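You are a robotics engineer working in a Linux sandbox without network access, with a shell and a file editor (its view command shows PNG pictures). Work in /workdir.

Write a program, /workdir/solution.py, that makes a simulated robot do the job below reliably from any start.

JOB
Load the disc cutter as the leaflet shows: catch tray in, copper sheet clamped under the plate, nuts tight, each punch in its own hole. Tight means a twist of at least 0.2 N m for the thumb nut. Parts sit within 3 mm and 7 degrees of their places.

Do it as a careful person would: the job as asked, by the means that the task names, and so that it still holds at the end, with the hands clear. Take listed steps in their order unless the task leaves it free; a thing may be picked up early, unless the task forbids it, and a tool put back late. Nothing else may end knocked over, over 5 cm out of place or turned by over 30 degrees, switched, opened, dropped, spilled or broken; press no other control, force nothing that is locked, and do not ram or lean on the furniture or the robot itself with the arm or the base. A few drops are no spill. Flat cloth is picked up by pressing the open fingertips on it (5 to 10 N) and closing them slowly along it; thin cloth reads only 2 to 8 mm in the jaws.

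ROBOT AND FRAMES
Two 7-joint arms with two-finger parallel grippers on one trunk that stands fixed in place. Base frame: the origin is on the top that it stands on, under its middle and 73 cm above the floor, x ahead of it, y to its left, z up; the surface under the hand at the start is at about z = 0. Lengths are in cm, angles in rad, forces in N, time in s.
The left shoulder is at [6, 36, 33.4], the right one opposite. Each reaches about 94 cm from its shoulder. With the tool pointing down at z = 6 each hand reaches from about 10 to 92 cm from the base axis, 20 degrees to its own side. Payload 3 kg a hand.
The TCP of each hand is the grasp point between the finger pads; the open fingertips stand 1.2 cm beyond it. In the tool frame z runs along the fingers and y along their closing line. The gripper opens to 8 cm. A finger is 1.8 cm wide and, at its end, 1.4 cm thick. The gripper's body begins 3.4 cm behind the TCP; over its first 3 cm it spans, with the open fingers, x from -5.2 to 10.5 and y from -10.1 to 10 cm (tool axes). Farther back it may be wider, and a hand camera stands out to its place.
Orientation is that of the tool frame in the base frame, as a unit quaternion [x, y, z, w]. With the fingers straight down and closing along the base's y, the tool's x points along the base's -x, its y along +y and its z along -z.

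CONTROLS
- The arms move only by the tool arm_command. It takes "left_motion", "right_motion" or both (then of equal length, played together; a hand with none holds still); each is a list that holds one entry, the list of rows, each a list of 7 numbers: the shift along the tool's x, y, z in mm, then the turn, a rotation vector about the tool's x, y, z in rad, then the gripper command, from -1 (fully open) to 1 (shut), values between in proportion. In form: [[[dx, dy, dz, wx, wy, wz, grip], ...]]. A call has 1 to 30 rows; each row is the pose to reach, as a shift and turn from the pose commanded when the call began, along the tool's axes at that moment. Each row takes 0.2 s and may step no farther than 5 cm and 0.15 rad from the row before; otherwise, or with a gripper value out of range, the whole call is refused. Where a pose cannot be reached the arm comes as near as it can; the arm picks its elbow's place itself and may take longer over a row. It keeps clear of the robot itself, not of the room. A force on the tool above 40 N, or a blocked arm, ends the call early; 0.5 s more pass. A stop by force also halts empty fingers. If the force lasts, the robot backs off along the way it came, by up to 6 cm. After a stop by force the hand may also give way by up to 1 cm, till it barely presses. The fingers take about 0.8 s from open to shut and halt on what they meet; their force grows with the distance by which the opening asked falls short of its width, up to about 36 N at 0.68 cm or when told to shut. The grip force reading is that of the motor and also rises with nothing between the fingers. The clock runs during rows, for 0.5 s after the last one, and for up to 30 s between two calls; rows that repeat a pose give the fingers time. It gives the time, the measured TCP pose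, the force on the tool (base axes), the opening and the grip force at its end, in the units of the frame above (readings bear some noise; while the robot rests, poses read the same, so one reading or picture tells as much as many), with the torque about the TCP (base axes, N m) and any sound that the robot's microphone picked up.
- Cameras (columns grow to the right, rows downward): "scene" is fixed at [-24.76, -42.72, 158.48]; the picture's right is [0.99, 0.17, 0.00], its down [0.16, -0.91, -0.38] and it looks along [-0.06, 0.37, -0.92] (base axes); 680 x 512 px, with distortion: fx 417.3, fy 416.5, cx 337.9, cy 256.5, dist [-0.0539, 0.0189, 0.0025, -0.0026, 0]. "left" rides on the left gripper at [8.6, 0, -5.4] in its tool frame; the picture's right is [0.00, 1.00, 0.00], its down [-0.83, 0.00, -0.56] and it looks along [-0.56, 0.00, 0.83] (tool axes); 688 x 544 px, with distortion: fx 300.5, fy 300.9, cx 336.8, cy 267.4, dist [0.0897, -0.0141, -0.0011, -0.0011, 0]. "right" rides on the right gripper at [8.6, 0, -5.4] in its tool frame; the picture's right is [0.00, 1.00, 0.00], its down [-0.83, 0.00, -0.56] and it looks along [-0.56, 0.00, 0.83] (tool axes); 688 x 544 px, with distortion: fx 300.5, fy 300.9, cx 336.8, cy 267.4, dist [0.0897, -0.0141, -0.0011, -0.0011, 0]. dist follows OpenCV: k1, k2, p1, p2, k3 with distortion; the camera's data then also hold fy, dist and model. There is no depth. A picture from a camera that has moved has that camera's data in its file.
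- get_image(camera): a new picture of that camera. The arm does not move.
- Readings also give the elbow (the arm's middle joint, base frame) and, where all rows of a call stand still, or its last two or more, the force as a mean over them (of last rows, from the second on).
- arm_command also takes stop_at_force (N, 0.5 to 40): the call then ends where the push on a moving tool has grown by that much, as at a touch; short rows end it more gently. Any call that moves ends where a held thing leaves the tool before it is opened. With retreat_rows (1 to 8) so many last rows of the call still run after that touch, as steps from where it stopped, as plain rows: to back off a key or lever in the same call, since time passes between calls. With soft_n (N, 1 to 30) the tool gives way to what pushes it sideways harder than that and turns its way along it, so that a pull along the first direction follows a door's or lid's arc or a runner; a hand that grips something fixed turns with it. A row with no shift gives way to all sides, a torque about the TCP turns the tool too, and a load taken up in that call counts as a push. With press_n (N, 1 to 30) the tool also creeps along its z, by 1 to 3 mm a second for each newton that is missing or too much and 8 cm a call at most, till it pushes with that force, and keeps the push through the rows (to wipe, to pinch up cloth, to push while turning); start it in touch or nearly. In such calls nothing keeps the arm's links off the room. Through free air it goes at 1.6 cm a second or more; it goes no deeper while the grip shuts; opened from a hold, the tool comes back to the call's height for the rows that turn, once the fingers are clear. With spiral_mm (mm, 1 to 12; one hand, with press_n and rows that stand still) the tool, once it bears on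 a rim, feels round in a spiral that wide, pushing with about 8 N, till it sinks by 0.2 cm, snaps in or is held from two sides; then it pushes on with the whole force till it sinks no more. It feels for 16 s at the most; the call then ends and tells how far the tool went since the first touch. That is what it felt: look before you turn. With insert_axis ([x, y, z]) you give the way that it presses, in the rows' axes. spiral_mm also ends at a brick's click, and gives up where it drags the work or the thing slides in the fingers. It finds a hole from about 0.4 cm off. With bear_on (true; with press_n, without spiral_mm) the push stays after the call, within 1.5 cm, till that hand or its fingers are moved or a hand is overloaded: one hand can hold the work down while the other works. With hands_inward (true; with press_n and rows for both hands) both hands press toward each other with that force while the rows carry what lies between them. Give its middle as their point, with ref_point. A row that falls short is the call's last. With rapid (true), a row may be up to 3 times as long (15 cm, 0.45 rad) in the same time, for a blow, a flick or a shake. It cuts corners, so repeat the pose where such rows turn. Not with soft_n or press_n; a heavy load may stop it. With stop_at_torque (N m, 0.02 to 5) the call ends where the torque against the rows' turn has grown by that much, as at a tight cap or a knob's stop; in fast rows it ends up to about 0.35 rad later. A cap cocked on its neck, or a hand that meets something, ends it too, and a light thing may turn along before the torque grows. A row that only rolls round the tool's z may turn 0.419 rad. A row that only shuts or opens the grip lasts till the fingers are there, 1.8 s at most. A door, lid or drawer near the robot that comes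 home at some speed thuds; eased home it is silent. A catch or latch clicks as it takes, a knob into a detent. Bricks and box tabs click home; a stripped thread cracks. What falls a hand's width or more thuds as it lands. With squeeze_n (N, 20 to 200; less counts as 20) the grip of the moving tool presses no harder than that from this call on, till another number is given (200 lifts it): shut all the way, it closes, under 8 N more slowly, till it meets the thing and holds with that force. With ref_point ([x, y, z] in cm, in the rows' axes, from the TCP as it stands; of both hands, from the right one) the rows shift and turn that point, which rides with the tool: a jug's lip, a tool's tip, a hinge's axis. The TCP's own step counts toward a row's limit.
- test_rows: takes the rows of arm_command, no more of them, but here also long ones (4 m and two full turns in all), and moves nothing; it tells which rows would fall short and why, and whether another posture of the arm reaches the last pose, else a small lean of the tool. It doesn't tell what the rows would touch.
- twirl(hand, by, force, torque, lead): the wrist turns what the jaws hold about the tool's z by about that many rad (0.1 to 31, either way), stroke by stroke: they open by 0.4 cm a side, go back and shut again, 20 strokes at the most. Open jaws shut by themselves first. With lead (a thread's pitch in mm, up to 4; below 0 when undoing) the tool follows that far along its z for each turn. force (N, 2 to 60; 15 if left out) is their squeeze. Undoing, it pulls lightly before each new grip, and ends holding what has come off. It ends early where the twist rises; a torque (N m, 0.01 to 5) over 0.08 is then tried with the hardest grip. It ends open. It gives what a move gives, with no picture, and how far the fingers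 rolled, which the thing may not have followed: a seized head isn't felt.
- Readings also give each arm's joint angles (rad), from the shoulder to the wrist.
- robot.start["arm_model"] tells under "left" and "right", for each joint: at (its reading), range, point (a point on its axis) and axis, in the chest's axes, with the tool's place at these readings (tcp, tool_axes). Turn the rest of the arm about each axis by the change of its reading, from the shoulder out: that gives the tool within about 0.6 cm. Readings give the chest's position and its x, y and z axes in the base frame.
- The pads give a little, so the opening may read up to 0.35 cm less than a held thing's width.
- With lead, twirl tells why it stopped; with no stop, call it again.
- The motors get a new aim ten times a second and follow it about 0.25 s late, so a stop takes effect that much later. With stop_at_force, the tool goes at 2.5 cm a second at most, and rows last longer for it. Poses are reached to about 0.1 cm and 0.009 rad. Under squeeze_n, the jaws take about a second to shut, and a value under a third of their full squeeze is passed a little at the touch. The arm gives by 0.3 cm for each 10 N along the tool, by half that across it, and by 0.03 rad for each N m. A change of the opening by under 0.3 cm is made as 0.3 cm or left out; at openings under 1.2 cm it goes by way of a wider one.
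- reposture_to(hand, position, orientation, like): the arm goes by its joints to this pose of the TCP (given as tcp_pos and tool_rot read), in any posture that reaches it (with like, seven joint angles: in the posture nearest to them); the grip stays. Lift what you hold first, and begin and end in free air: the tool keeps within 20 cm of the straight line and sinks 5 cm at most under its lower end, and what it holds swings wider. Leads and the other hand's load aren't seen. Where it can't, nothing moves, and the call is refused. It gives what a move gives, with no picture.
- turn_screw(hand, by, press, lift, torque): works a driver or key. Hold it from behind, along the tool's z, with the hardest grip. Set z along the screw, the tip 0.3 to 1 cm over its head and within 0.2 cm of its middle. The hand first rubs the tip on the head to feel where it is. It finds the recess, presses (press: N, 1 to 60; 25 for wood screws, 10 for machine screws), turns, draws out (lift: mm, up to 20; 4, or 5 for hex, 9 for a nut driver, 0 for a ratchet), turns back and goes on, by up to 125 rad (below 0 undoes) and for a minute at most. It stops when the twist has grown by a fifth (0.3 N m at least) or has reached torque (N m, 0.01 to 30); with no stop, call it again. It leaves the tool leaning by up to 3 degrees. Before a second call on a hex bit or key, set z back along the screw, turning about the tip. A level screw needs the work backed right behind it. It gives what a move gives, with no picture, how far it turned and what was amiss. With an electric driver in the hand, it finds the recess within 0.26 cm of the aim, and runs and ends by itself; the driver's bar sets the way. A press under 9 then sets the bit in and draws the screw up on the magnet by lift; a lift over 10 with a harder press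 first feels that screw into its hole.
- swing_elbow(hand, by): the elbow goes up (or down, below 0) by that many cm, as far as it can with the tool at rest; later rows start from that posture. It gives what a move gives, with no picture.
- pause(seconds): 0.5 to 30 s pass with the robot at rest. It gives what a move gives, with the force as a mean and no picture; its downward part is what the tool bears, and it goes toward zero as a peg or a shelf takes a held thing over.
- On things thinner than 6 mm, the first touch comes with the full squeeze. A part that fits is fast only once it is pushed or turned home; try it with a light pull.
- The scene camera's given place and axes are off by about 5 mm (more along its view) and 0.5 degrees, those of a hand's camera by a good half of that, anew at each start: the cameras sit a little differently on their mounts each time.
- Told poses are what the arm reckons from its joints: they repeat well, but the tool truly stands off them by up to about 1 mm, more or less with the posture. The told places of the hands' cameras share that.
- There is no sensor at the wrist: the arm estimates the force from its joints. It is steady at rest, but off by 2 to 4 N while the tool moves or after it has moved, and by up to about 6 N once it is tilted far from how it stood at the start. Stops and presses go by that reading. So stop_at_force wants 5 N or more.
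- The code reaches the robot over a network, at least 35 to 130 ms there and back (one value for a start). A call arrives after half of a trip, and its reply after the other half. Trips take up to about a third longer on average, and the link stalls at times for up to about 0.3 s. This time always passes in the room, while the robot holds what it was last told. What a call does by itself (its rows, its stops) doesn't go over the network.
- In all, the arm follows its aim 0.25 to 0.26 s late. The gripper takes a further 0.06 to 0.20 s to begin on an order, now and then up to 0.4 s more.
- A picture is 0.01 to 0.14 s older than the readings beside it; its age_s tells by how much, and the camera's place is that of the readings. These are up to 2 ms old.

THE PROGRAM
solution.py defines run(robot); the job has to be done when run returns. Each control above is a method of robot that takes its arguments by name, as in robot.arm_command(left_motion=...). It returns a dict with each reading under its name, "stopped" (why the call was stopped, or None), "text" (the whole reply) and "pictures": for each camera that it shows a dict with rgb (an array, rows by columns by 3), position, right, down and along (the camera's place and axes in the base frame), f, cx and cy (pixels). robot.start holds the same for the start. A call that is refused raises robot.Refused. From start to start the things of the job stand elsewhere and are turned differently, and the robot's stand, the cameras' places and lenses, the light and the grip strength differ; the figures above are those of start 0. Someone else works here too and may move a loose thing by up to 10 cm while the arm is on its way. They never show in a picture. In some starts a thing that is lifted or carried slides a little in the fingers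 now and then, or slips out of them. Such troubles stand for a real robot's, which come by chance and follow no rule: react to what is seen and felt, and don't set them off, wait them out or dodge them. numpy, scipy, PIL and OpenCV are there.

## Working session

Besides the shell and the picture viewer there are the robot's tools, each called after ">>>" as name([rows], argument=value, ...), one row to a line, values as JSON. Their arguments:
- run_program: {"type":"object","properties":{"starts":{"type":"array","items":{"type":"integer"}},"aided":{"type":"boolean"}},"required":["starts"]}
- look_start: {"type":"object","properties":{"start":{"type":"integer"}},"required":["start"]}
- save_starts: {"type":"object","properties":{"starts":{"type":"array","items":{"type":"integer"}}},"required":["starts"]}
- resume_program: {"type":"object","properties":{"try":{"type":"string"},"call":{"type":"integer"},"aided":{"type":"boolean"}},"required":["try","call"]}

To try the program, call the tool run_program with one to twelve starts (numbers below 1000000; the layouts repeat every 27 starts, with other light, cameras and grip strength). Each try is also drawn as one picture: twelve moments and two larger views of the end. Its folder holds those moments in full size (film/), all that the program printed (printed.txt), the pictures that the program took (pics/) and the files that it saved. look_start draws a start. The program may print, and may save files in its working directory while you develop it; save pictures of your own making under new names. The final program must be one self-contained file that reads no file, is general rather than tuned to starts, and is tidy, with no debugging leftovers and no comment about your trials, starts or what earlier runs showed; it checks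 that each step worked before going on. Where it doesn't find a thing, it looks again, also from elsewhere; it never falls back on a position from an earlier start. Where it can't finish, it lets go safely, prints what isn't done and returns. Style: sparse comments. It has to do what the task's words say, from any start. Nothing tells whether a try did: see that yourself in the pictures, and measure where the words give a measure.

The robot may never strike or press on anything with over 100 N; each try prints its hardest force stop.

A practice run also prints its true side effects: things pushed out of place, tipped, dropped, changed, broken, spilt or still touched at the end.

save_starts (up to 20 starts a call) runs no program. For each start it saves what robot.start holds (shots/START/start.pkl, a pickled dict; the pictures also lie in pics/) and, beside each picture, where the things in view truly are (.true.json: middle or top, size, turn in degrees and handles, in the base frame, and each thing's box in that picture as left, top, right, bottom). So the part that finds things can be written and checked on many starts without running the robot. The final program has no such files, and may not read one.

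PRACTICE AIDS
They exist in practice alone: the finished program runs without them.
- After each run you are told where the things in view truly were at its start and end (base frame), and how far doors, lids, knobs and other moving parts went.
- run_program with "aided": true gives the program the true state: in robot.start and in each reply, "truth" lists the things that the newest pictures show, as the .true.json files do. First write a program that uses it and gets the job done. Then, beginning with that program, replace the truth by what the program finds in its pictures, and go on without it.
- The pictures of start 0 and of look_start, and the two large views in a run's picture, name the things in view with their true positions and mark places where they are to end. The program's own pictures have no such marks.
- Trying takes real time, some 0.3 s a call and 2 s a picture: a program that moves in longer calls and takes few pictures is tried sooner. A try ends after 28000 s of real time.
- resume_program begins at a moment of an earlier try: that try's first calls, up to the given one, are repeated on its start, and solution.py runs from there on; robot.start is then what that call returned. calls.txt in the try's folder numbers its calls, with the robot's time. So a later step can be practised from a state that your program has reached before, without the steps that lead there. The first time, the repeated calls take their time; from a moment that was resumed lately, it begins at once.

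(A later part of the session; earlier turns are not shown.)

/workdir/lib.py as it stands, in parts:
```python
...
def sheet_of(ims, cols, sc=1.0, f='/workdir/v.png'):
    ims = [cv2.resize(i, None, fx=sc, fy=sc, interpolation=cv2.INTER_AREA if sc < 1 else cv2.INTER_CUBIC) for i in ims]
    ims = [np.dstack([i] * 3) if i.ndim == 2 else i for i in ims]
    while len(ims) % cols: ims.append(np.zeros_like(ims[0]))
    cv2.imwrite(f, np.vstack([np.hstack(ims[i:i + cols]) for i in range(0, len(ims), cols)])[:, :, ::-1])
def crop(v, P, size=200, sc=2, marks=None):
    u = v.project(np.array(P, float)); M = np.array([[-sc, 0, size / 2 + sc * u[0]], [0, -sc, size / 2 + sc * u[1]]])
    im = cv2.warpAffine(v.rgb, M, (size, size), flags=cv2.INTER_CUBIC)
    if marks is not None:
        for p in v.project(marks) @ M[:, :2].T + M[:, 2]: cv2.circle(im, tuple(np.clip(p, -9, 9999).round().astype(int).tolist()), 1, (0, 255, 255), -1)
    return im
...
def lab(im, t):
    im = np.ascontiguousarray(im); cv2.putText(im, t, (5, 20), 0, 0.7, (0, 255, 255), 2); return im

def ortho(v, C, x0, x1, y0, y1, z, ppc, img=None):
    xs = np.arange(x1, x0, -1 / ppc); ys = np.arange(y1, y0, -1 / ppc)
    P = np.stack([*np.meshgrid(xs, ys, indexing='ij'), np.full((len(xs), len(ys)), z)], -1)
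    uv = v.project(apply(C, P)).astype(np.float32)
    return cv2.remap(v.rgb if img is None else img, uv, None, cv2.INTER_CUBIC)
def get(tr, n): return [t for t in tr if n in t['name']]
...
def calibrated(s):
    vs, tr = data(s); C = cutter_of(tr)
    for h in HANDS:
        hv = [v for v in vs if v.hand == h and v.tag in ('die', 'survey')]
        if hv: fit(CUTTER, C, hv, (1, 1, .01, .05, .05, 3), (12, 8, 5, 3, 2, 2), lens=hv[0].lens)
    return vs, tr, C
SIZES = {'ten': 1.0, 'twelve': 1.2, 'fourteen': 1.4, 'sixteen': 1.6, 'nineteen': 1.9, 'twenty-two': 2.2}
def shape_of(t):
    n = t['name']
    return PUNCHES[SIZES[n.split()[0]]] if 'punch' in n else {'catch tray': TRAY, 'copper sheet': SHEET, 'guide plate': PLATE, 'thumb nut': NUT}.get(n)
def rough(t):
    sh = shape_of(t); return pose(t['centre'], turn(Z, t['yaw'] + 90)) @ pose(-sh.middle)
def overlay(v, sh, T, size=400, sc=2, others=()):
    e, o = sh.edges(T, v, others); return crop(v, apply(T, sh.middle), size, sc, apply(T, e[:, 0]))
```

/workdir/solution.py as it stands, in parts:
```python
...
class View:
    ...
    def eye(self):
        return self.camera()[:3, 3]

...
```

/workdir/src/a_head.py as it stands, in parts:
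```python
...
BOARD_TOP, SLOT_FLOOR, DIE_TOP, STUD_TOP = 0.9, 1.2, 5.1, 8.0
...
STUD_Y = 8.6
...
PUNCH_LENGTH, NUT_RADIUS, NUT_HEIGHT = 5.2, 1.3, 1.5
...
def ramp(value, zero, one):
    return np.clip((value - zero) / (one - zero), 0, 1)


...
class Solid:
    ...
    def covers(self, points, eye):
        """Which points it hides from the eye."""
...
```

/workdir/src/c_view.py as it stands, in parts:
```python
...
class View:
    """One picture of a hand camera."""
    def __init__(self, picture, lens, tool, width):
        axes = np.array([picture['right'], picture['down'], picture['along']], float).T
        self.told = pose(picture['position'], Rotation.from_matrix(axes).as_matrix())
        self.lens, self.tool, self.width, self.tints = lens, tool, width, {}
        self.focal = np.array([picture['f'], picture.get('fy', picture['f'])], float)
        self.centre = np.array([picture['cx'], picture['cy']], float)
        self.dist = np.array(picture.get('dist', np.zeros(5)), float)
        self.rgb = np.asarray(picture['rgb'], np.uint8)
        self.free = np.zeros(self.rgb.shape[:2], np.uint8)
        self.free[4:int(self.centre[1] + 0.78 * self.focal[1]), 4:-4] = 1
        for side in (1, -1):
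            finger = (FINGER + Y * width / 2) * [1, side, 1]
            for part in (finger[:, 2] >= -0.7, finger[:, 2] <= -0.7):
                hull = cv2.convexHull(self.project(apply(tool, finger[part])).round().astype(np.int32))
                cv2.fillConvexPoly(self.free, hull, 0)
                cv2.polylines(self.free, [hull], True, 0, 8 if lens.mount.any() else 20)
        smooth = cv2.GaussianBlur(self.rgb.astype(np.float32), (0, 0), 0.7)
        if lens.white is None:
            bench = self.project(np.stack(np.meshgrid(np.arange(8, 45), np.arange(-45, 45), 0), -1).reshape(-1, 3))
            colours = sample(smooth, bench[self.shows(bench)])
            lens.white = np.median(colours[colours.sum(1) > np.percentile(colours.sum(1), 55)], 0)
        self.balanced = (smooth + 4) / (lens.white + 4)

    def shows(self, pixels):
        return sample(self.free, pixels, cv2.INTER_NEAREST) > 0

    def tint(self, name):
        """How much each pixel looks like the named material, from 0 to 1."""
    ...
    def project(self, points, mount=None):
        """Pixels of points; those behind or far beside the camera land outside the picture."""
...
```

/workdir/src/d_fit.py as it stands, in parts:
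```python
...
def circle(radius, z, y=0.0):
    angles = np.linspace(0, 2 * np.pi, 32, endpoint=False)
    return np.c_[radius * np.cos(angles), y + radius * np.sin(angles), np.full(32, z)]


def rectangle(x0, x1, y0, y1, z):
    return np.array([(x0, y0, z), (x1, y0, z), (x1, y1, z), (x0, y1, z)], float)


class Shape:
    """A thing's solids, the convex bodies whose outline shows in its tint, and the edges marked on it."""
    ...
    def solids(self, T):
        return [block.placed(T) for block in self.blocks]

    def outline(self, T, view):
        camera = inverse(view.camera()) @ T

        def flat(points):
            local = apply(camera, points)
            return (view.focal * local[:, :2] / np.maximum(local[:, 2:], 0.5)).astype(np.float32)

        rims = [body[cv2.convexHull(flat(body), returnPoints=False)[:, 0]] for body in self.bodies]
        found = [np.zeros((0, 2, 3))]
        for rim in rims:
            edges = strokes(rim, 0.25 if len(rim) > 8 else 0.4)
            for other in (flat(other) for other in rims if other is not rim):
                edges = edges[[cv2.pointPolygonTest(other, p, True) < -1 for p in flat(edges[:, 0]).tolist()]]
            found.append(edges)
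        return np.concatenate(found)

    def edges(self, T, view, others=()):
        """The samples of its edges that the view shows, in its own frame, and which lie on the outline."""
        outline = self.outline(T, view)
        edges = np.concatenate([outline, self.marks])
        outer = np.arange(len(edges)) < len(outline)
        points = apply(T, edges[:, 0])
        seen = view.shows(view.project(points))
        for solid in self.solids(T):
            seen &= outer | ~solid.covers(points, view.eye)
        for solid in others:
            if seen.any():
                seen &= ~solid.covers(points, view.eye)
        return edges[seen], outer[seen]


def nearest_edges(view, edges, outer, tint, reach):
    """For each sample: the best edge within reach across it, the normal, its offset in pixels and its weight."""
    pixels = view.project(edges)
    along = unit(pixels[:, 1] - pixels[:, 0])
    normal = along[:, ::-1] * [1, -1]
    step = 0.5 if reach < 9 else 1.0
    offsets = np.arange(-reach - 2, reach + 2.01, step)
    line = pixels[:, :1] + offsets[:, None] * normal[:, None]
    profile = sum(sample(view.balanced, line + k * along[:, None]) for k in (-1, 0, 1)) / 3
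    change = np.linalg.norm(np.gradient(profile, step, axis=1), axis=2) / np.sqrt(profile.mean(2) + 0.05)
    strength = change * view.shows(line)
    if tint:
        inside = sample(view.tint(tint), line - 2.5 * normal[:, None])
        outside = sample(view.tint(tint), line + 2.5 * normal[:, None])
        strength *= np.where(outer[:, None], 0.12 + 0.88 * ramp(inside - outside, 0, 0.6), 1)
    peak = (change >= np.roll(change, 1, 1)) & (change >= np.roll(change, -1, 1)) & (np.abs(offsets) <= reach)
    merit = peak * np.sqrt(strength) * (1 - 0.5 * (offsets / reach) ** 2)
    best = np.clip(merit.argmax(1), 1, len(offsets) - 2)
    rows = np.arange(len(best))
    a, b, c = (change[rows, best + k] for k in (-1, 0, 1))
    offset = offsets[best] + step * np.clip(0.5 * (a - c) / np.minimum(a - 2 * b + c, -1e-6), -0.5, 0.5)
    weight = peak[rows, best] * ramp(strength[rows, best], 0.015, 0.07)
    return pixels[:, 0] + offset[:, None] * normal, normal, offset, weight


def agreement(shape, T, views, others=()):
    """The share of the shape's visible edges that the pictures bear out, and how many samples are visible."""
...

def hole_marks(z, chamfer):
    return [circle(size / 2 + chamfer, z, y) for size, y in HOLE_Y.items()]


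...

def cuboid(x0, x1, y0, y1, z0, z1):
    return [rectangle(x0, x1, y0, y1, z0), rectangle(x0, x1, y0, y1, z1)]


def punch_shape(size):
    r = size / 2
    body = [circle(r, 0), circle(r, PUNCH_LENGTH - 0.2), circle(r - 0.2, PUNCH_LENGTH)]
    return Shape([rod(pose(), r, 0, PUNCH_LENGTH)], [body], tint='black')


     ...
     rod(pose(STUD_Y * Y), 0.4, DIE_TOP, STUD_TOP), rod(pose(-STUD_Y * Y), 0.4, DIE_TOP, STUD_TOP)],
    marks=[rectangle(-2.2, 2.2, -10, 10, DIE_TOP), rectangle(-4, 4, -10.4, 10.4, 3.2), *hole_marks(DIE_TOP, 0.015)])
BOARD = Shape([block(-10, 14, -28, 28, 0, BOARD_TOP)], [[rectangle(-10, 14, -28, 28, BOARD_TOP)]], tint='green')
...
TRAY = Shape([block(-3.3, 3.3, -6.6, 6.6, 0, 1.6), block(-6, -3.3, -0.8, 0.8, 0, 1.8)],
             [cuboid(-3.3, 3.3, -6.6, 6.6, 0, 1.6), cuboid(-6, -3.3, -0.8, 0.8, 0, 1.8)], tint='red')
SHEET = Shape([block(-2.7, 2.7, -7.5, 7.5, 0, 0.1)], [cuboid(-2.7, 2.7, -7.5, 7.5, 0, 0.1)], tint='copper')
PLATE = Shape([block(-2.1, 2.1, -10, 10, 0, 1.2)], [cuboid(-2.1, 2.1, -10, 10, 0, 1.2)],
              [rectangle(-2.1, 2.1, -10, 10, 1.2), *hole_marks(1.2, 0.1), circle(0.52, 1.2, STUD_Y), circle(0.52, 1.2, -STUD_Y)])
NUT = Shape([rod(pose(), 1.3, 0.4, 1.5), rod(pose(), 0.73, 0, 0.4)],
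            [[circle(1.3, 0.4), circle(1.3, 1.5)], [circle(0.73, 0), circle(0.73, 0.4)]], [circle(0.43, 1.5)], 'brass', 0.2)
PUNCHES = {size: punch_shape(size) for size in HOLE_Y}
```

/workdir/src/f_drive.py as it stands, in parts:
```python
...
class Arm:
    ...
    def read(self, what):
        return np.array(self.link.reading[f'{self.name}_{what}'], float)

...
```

View /workdir/v.png

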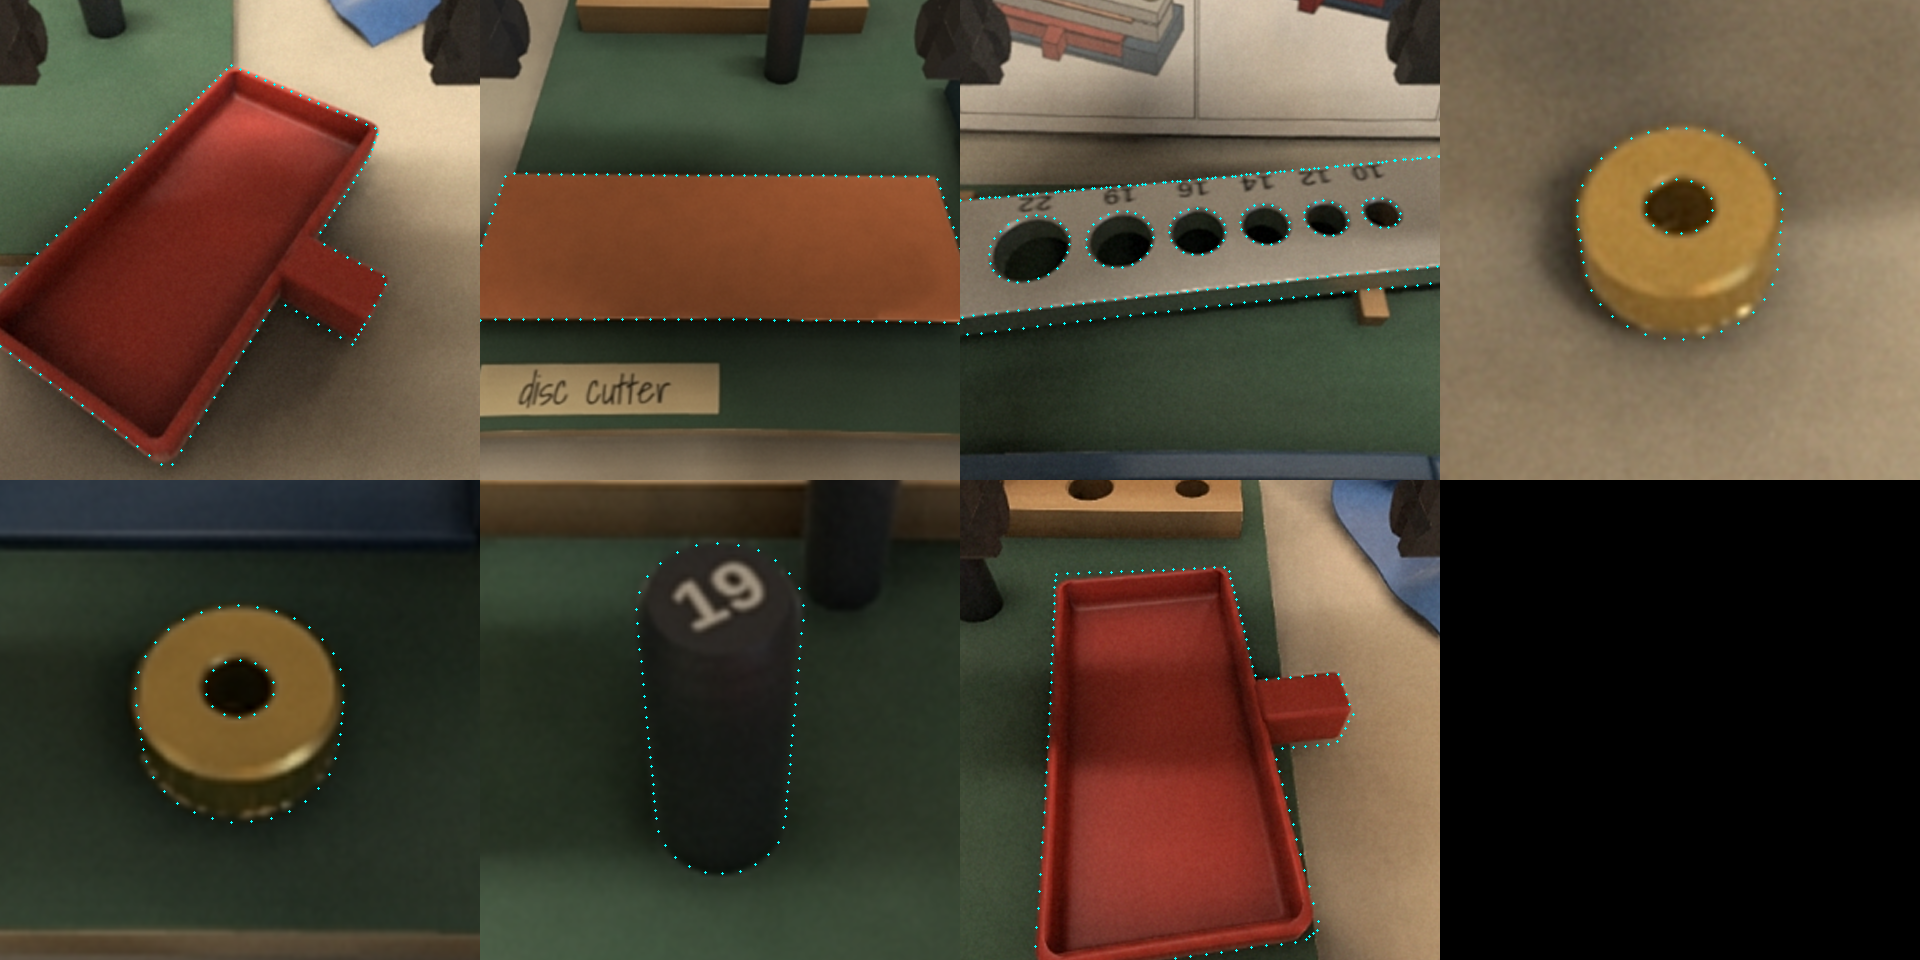

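```bash
cd /workdir && cat > t.py <<'E'
exec(open('lib.py').read())
from scipy.optimize import minimize
D={s:calibrated(s) for s in (29,44,21,7,4,26,1)}
for s,(vs,tr,C) in D.items():
    out=[]
    for v in (vs[0],vs[-1]):
        p=cv2.blur(v.balanced,(1,3)); g=np.linalg.norm(np.gradient(p,axis=1),axis=2)/np.sqrt(p.mean(2)+.05); out.append(np.percentile(g[v.free>0],[30,50]).round(4).tolist())
    print(s,out)
def bevel(x0,x1,y0,y1,z0,z1,b):
    return [rectangle(x0+b,x1-b,y0+b,y1-b,z0),rectangle(x0+b,x1-b,y0+b,y1-b,z1)]+[rectangle(x0+bx,x1-bx,y0+by,y1-by,z) for z in(z0+b,z1-b) for bx,by in((b,0),(0,b))]
def tray(p): return Shape(TRAY.blocks,[bevel(-p[0],p[0],-p[1],p[1],0,p[2],p[3]),bevel(-p[4],-3.0,-p[5],p[5],p[6],p[7],p[8])],tint='red')
def nut(p): return Shape(NUT.blocks,[[circle(p[0]-p[2],p[1]),circle(p[0],p[1]+p[2]),circle(p[0],1.5-p[3]),circle(p[0]-p[3],1.5)],[circle(.73,0),circle(.73,.4)]],[circle(p[4],1.5)],'brass',.2)
def plate(p): return Shape(PLATE.blocks,[cuboid(-p[0],p[0],-p[1],p[1],0,1.2)],[rectangle(-p[0],p[0],-p[1],p[1],1.2),*hole_marks(1.2,p[2]),circle(p[3],1.2,8.6),circle(p[3],1.2,-8.6)])
def punch(p): return Shape(PUNCHES[1.9].blocks,[[circle(p[0]-p[3],0),circle(p[0],p[3]),circle(p[0],5.2-p[1]),circle(p[0]-p[2],5.2)]],tint='black')
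for name,make,p in (('tray',tray,[3.3,6.6,1.6,.1,6,.8,0,1.8,.1]),('nut',nut,[1.3,.4,.08,.08,.43]),('plate',plate,[2.1,10,.1,.52]),('nineteen',punch,[.95,.2,.2,.02])):
    cases=[]
    for s,(vs,tr,C) in D.items():
        for t in get(tr,name):
            if t['tilt']: continue
            T=rough(t); T[2,3]=min((0,.9,1.7),key=lambda z:abs(z-T[2,3])); sh=make(p)
            near=[v for v in vs if len(sh.edges(T,v)[0])>10 and np.linalg.norm(v.eye-t['centre'])<26][:3]
            for v in near: cases.append([v,T])
    cases=cases[:14]; p=np.array(p,float)
    for it in range(3):
        sh=make(p)
        for c in cases: c[1]=fit(sh,c[1],[c[0]],(.3,.3,.03,.1,.1,2),(4,2,2))
        f=lambda p:np.mean([agreement(s_,T,[v])[0] for s_ in [make(p)] for v,T in cases])
        for i in range(len(p)):
            c=[p+d*np.eye(len(p))[i] for d in(-.1,-.05,-.02,0,.02,.05,.1)]; p=max(c,key=f)
    print(name,len(cases),p.round(2),round(f(p),2))
E
python3 t.py
```

```text
29 [[0.0027, 0.0044], [0.0039, 0.0058]]
44 [[0.0057, 0.0087], [0.0025, 0.0037]]
21 [[0.0026, 0.0043], [0.0035, 0.0054]]
7 [[0.0029, 0.0048], [0.0028, 0.0042]]
4 [[0.0027, 0.0046], [0.0077, 0.0113]]
26 [[0.0032, 0.0053], [0.004, 0.0063]]
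1 [[0.0071, 0.0108], [0.004, 0.0061]]
tray 13 [ 3.3   6.6   1.6   0.12  5.98  0.78 -0.04  1.78  0.1 ] 0.8
nut 14 [1.3  0.44 0.08 0.06 0.43] 0.89
plate 14 [ 2.1 10.   0.   0.4] 0.89
nineteen 14 [0.93 0.37 0.13 0.  ] 0.78
```

```bash
cd /workdir && python3 - <<'E'
s=open('src/d_fit.py').read()
s=s.replace("ramp(strength[rows, best], 0.015, 0.07)","ramp(strength[rows, best], 2 * view.noise, 5 * view.noise + 0.01)")
s=s.replace("""        for solid in self.solids(T):
            seen &= outer | ~solid.covers(points, view.eye)""","""        for solid in self.solids(T):
            seen &= outer | ~solid.covers(points + 0.1 * T[:3, 2], view.eye)""")
s=s.replace('''def cuboid(x0, x1, y0, y1, z0, z1):
    return [rectangle(x0, x1, y0, y1, z0), rectangle(x0, x1, y0, y1, z1)]
''','''def cuboid(x0, x1, y0, y1, z0, z1, bevel=0.0):
    layers = [(z0, 1, 1), (z1, 1, 1), (z0 + bevel, 1, 0), (z0 + bevel, 0, 1), (z1 - bevel, 1, 0), (z1 - bevel, 0, 1)]
    return [rectangle(x0 + a * bevel, x1 - a * bevel, y0 + b * bevel, y1 - b * bevel, z)
            for z, a, b in layers[:6 if bevel else 2]]
''')
s=s.replace('''    body = [circle(r, 0), circle(r, PUNCH_LENGTH - 0.2), circle(r - 0.2, PUNCH_LENGTH)]''','''    body = [circle(r - 0.01, 0), circle(r - 0.01, PUNCH_LENGTH - 0.35), circle(r - 0.15, PUNCH_LENGTH)]''')
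s=s.replace("[cuboid(-3.3, 3.3, -6.6, 6.6, 0, 1.6), cuboid(-6, -3.3, -0.8, 0.8, 0, 1.8)]","[cuboid(-3.3, 3.3, -6.6, 6.6, 0, 1.6, 0.12), cuboid(-6, -3, -0.8, 0.8, 0, 1.8, 0.12)]")
s=s.replace("*hole_marks(1.2, 0.1), circle(0.52, 1.2, STUD_Y), circle(0.52, 1.2, -STUD_Y)])","*hole_marks(1.1), circle(0.42, 1.1, STUD_Y), circle(0.42, 1.1, -STUD_Y)])")
s=s.replace("hole_marks(DIE_TOP, 0.015)","hole_marks(DIE_TOP)").replace("def hole_marks(z, chamfer):\n    return [circle(size / 2 + chamfer, z, y)","def hole_marks(z):\n    return [circle(size / 2 + 0.015, z, y)")
s=s.replace("[[circle(1.3, 0.4), circle(1.3, 1.5)], [circle(0.73, 0), circle(0.73, 0.4)]], [circle(0.43, 1.5)], 'brass', 0.2)","[[circle(1.22, 0.42), circle(1.3, 0.5), circle(1.3, 1.44), circle(1.24, 1.5)], [circle(0.73, 0), circle(0.73, 0.5)]],\n            [circle(0.43, 1.5)], 'brass', 0.2)")
s=s.replace("0.25 if len(rim) > 8 else 0.4","0.25")
open('src/d_fit.py','w').write(s)
s=open('src/c_view.py').read()
s=s.replace("""        self.balanced = (smooth + 4) / (lens.white + 4)
""","""        self.balanced = (smooth + 4) / (lens.white + 4)
        patch = cv2.blur(self.balanced[10:300], (1, 3))
        self.noise = np.median(np.linalg.norm(np.gradient(patch, axis=1), axis=2) / np.sqrt(patch.mean(2) + 0.05))
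""")
open('src/c_view.py','w').write(s)
E
cat > t.py <<'E'
exec(open('lib.py').read())
ims=[]
for s,i in ((4,0),(4,4),(1,3)):
    vs,tr,C=calibrated(s)
    v=[v for v in vs if v.tag=='survey'][i]
    a=np.dstack([v.tint('black')]*3); b=np.dstack([np.maximum(v.tint('red'),v.tint('brass')),np.maximum(v.tint('brass'),v.tint('copper')),np.maximum(v.tint('copper'),.4*v.tint('green'))])
    ims+=[(v.rgb*(.6+.4*v.free[...,None])).astype(np.uint8)[::-1,::-1][100:],(a*255).astype(np.uint8)[::-1,::-1][100:],(b*255).astype(np.uint8)[::-1,::-1][100:]]
sheet_of(ims,3,.9)
E
python3 t.py
```

```text
(no output)
```

View /workdir/v.png

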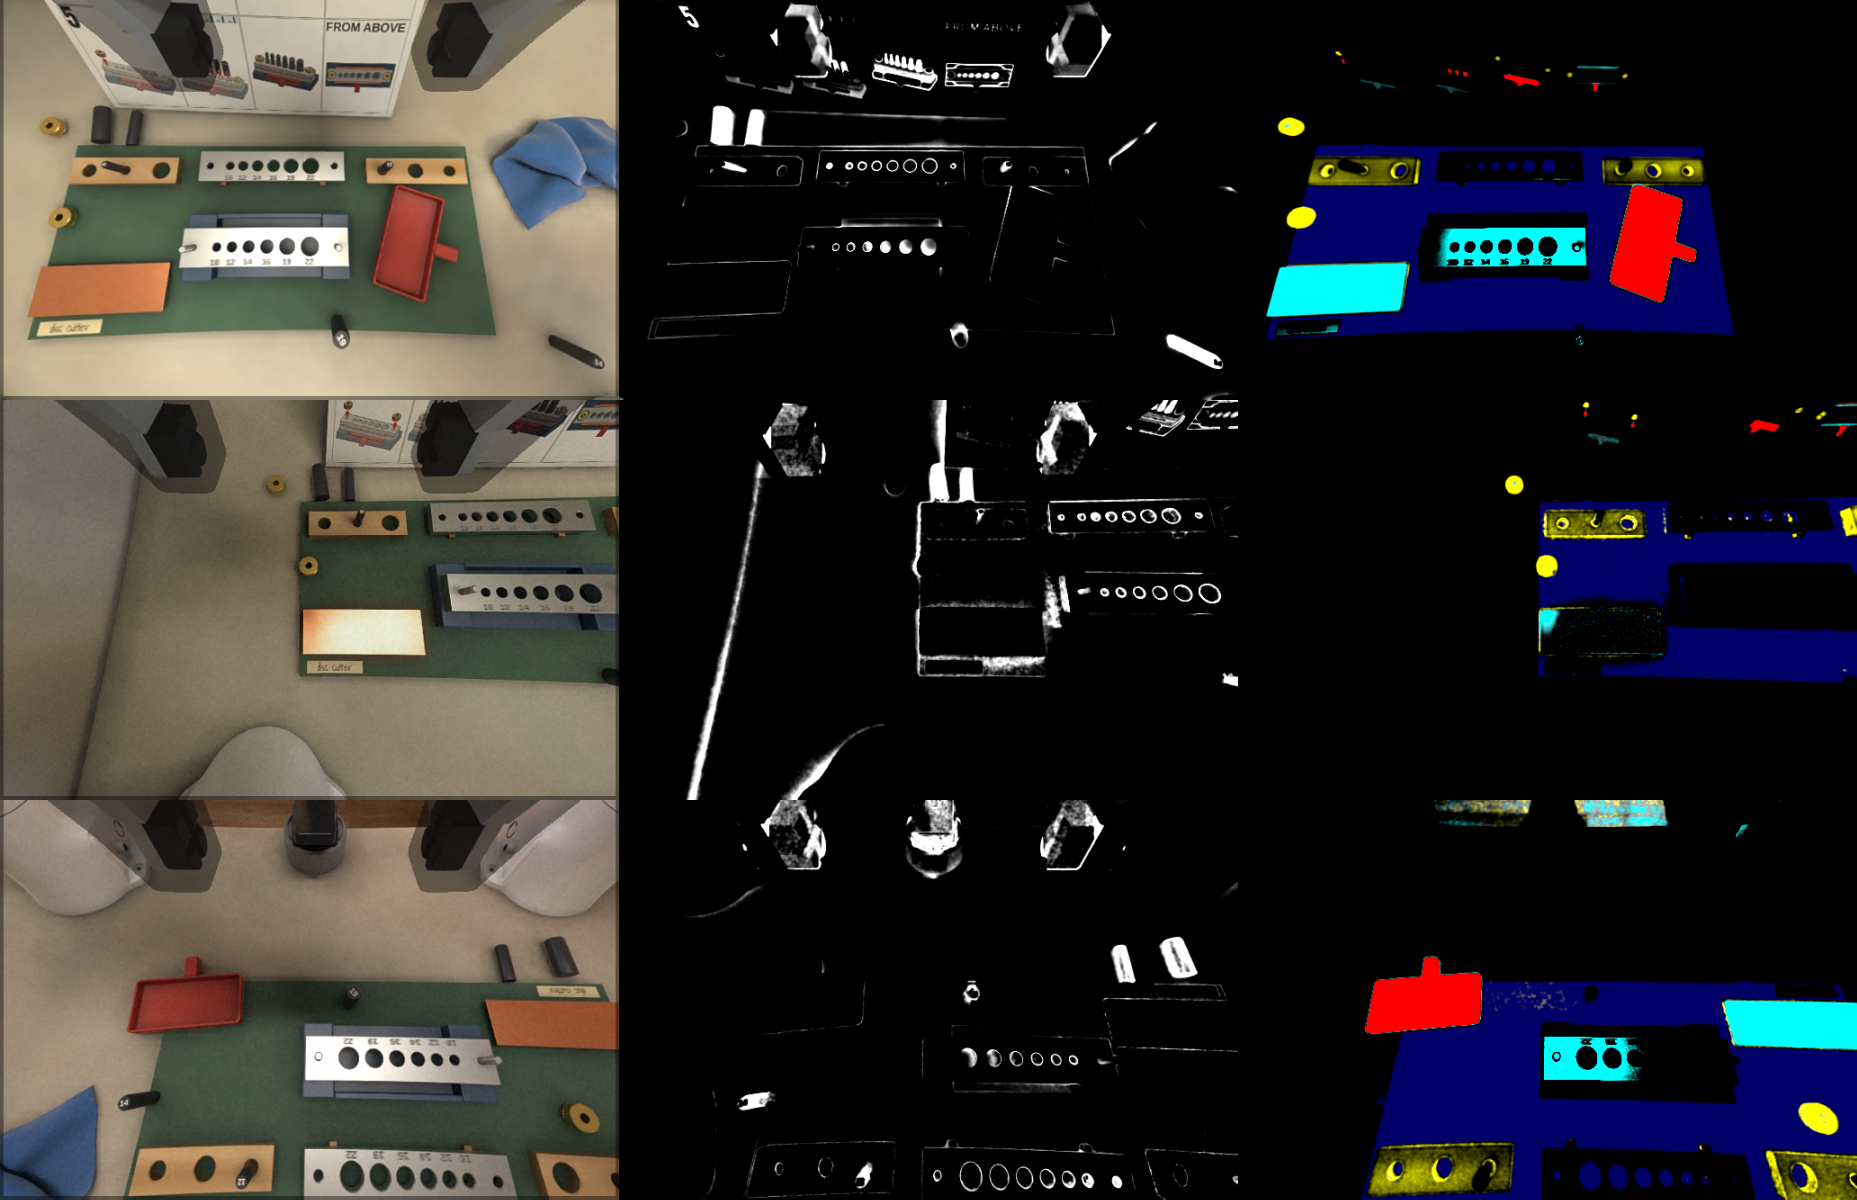

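```bash
cd /workdir && cat > t.py <<'E'
exec(open('lib.py').read())
ims=[]
for s in (1,4,7,21,25,26,44,5):
    vs,tr,C=calibrated(s); n=0
    for t in tr:
        if t['tilt']>40 and ('punch' in t['name'] or 'nut' in t['name']):
            for v in vs:
                if v.tag==t['name'] and np.linalg.norm(v.project(np.array(t['centre']))-v.centre)<60 and n<4:
                    ims.append(lab(crop(v,t['centre'],300,2),f"{s} {t['name'][:8]}")); n+=1
sheet_of(ims[:24],6)
E
python3 t.py
```

```text
Traceback (most recent call last):
  File "/workdir/t.py", line 6, in <module>
    if t['tilt']>40 and ('punch' in t['name'] or 'nut' in t['name']):
       ~^^^^^^^^
KeyError: 'tilt'
```

View /workdir/v.png

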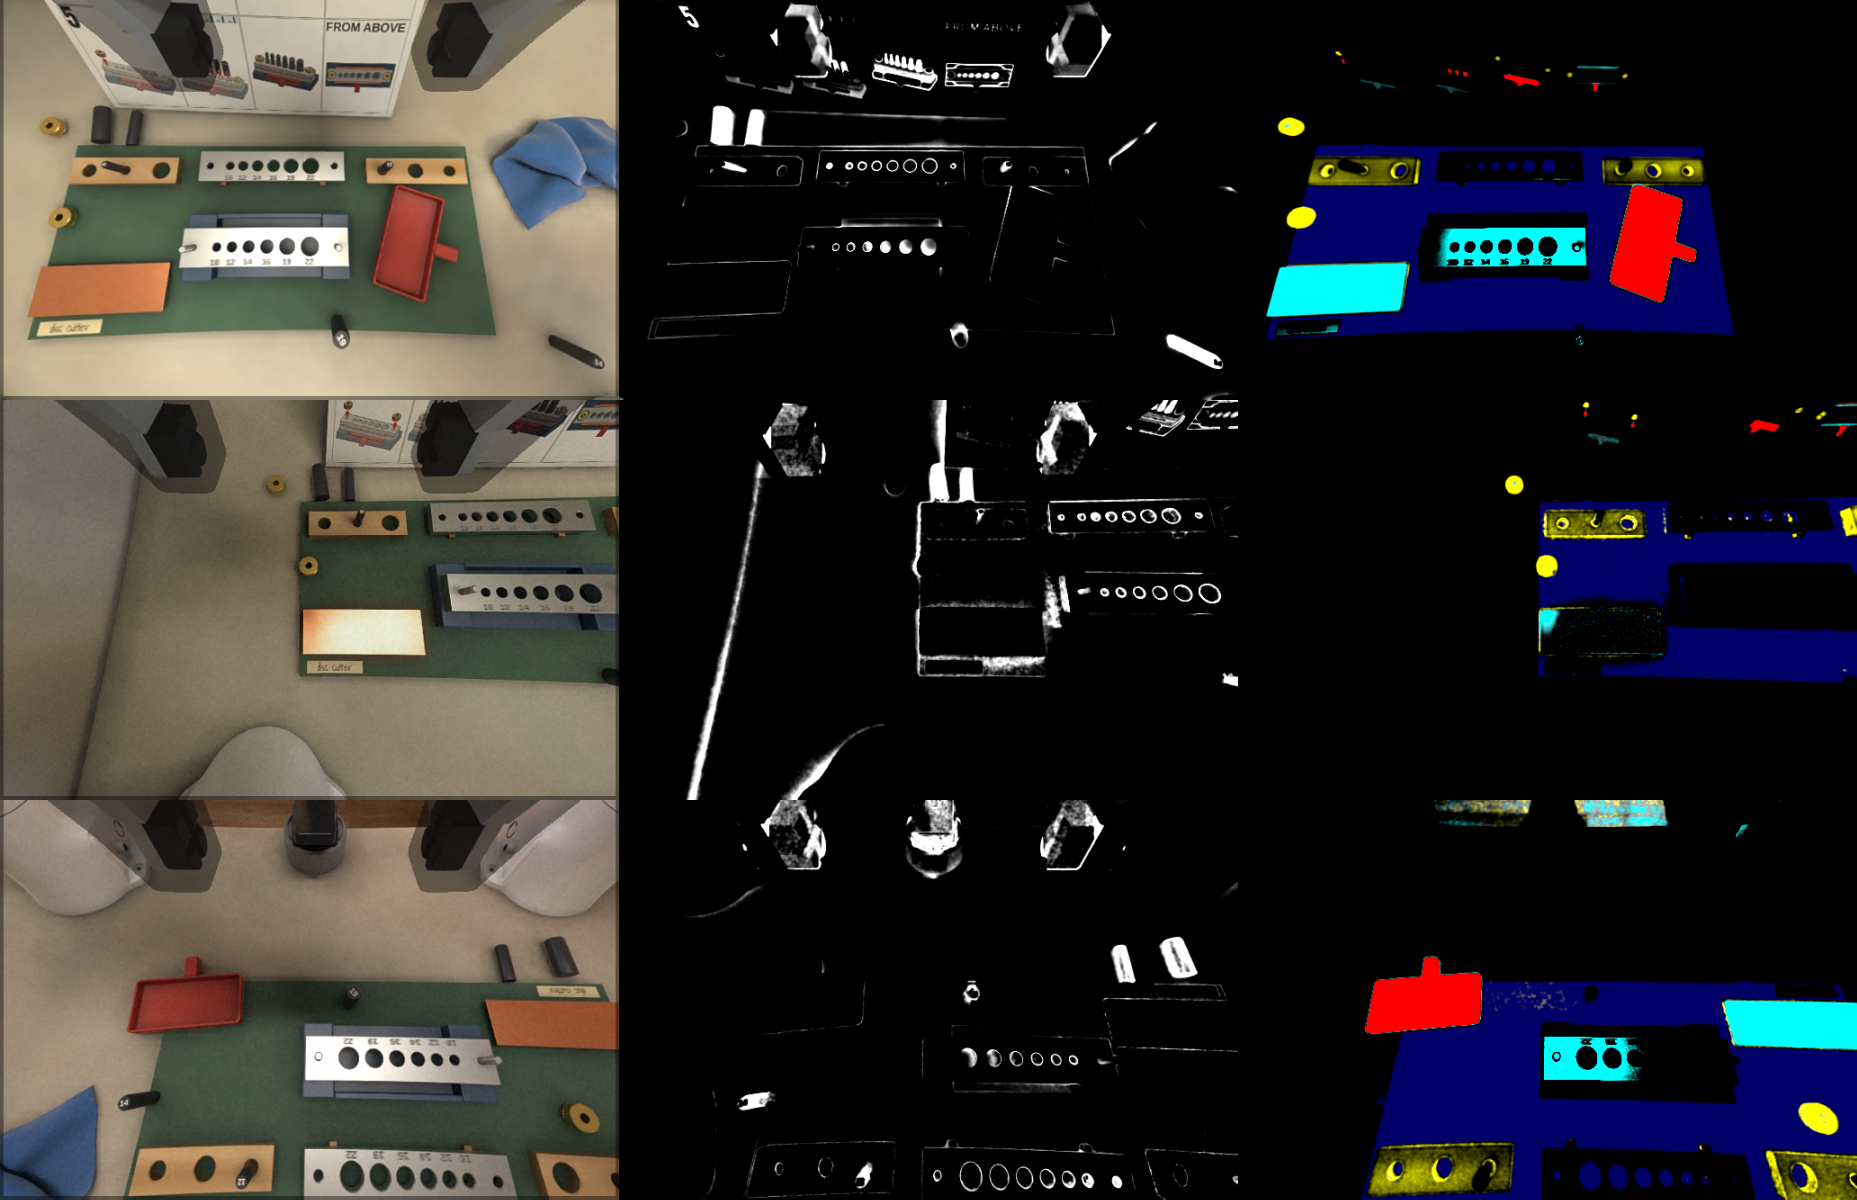

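```bash
cd /workdir && sed -i "s/if t\['tilt'\]>40/if t.get('tilt',0)>40/" t.py && python3 t.py
```

```text
(no output)
```

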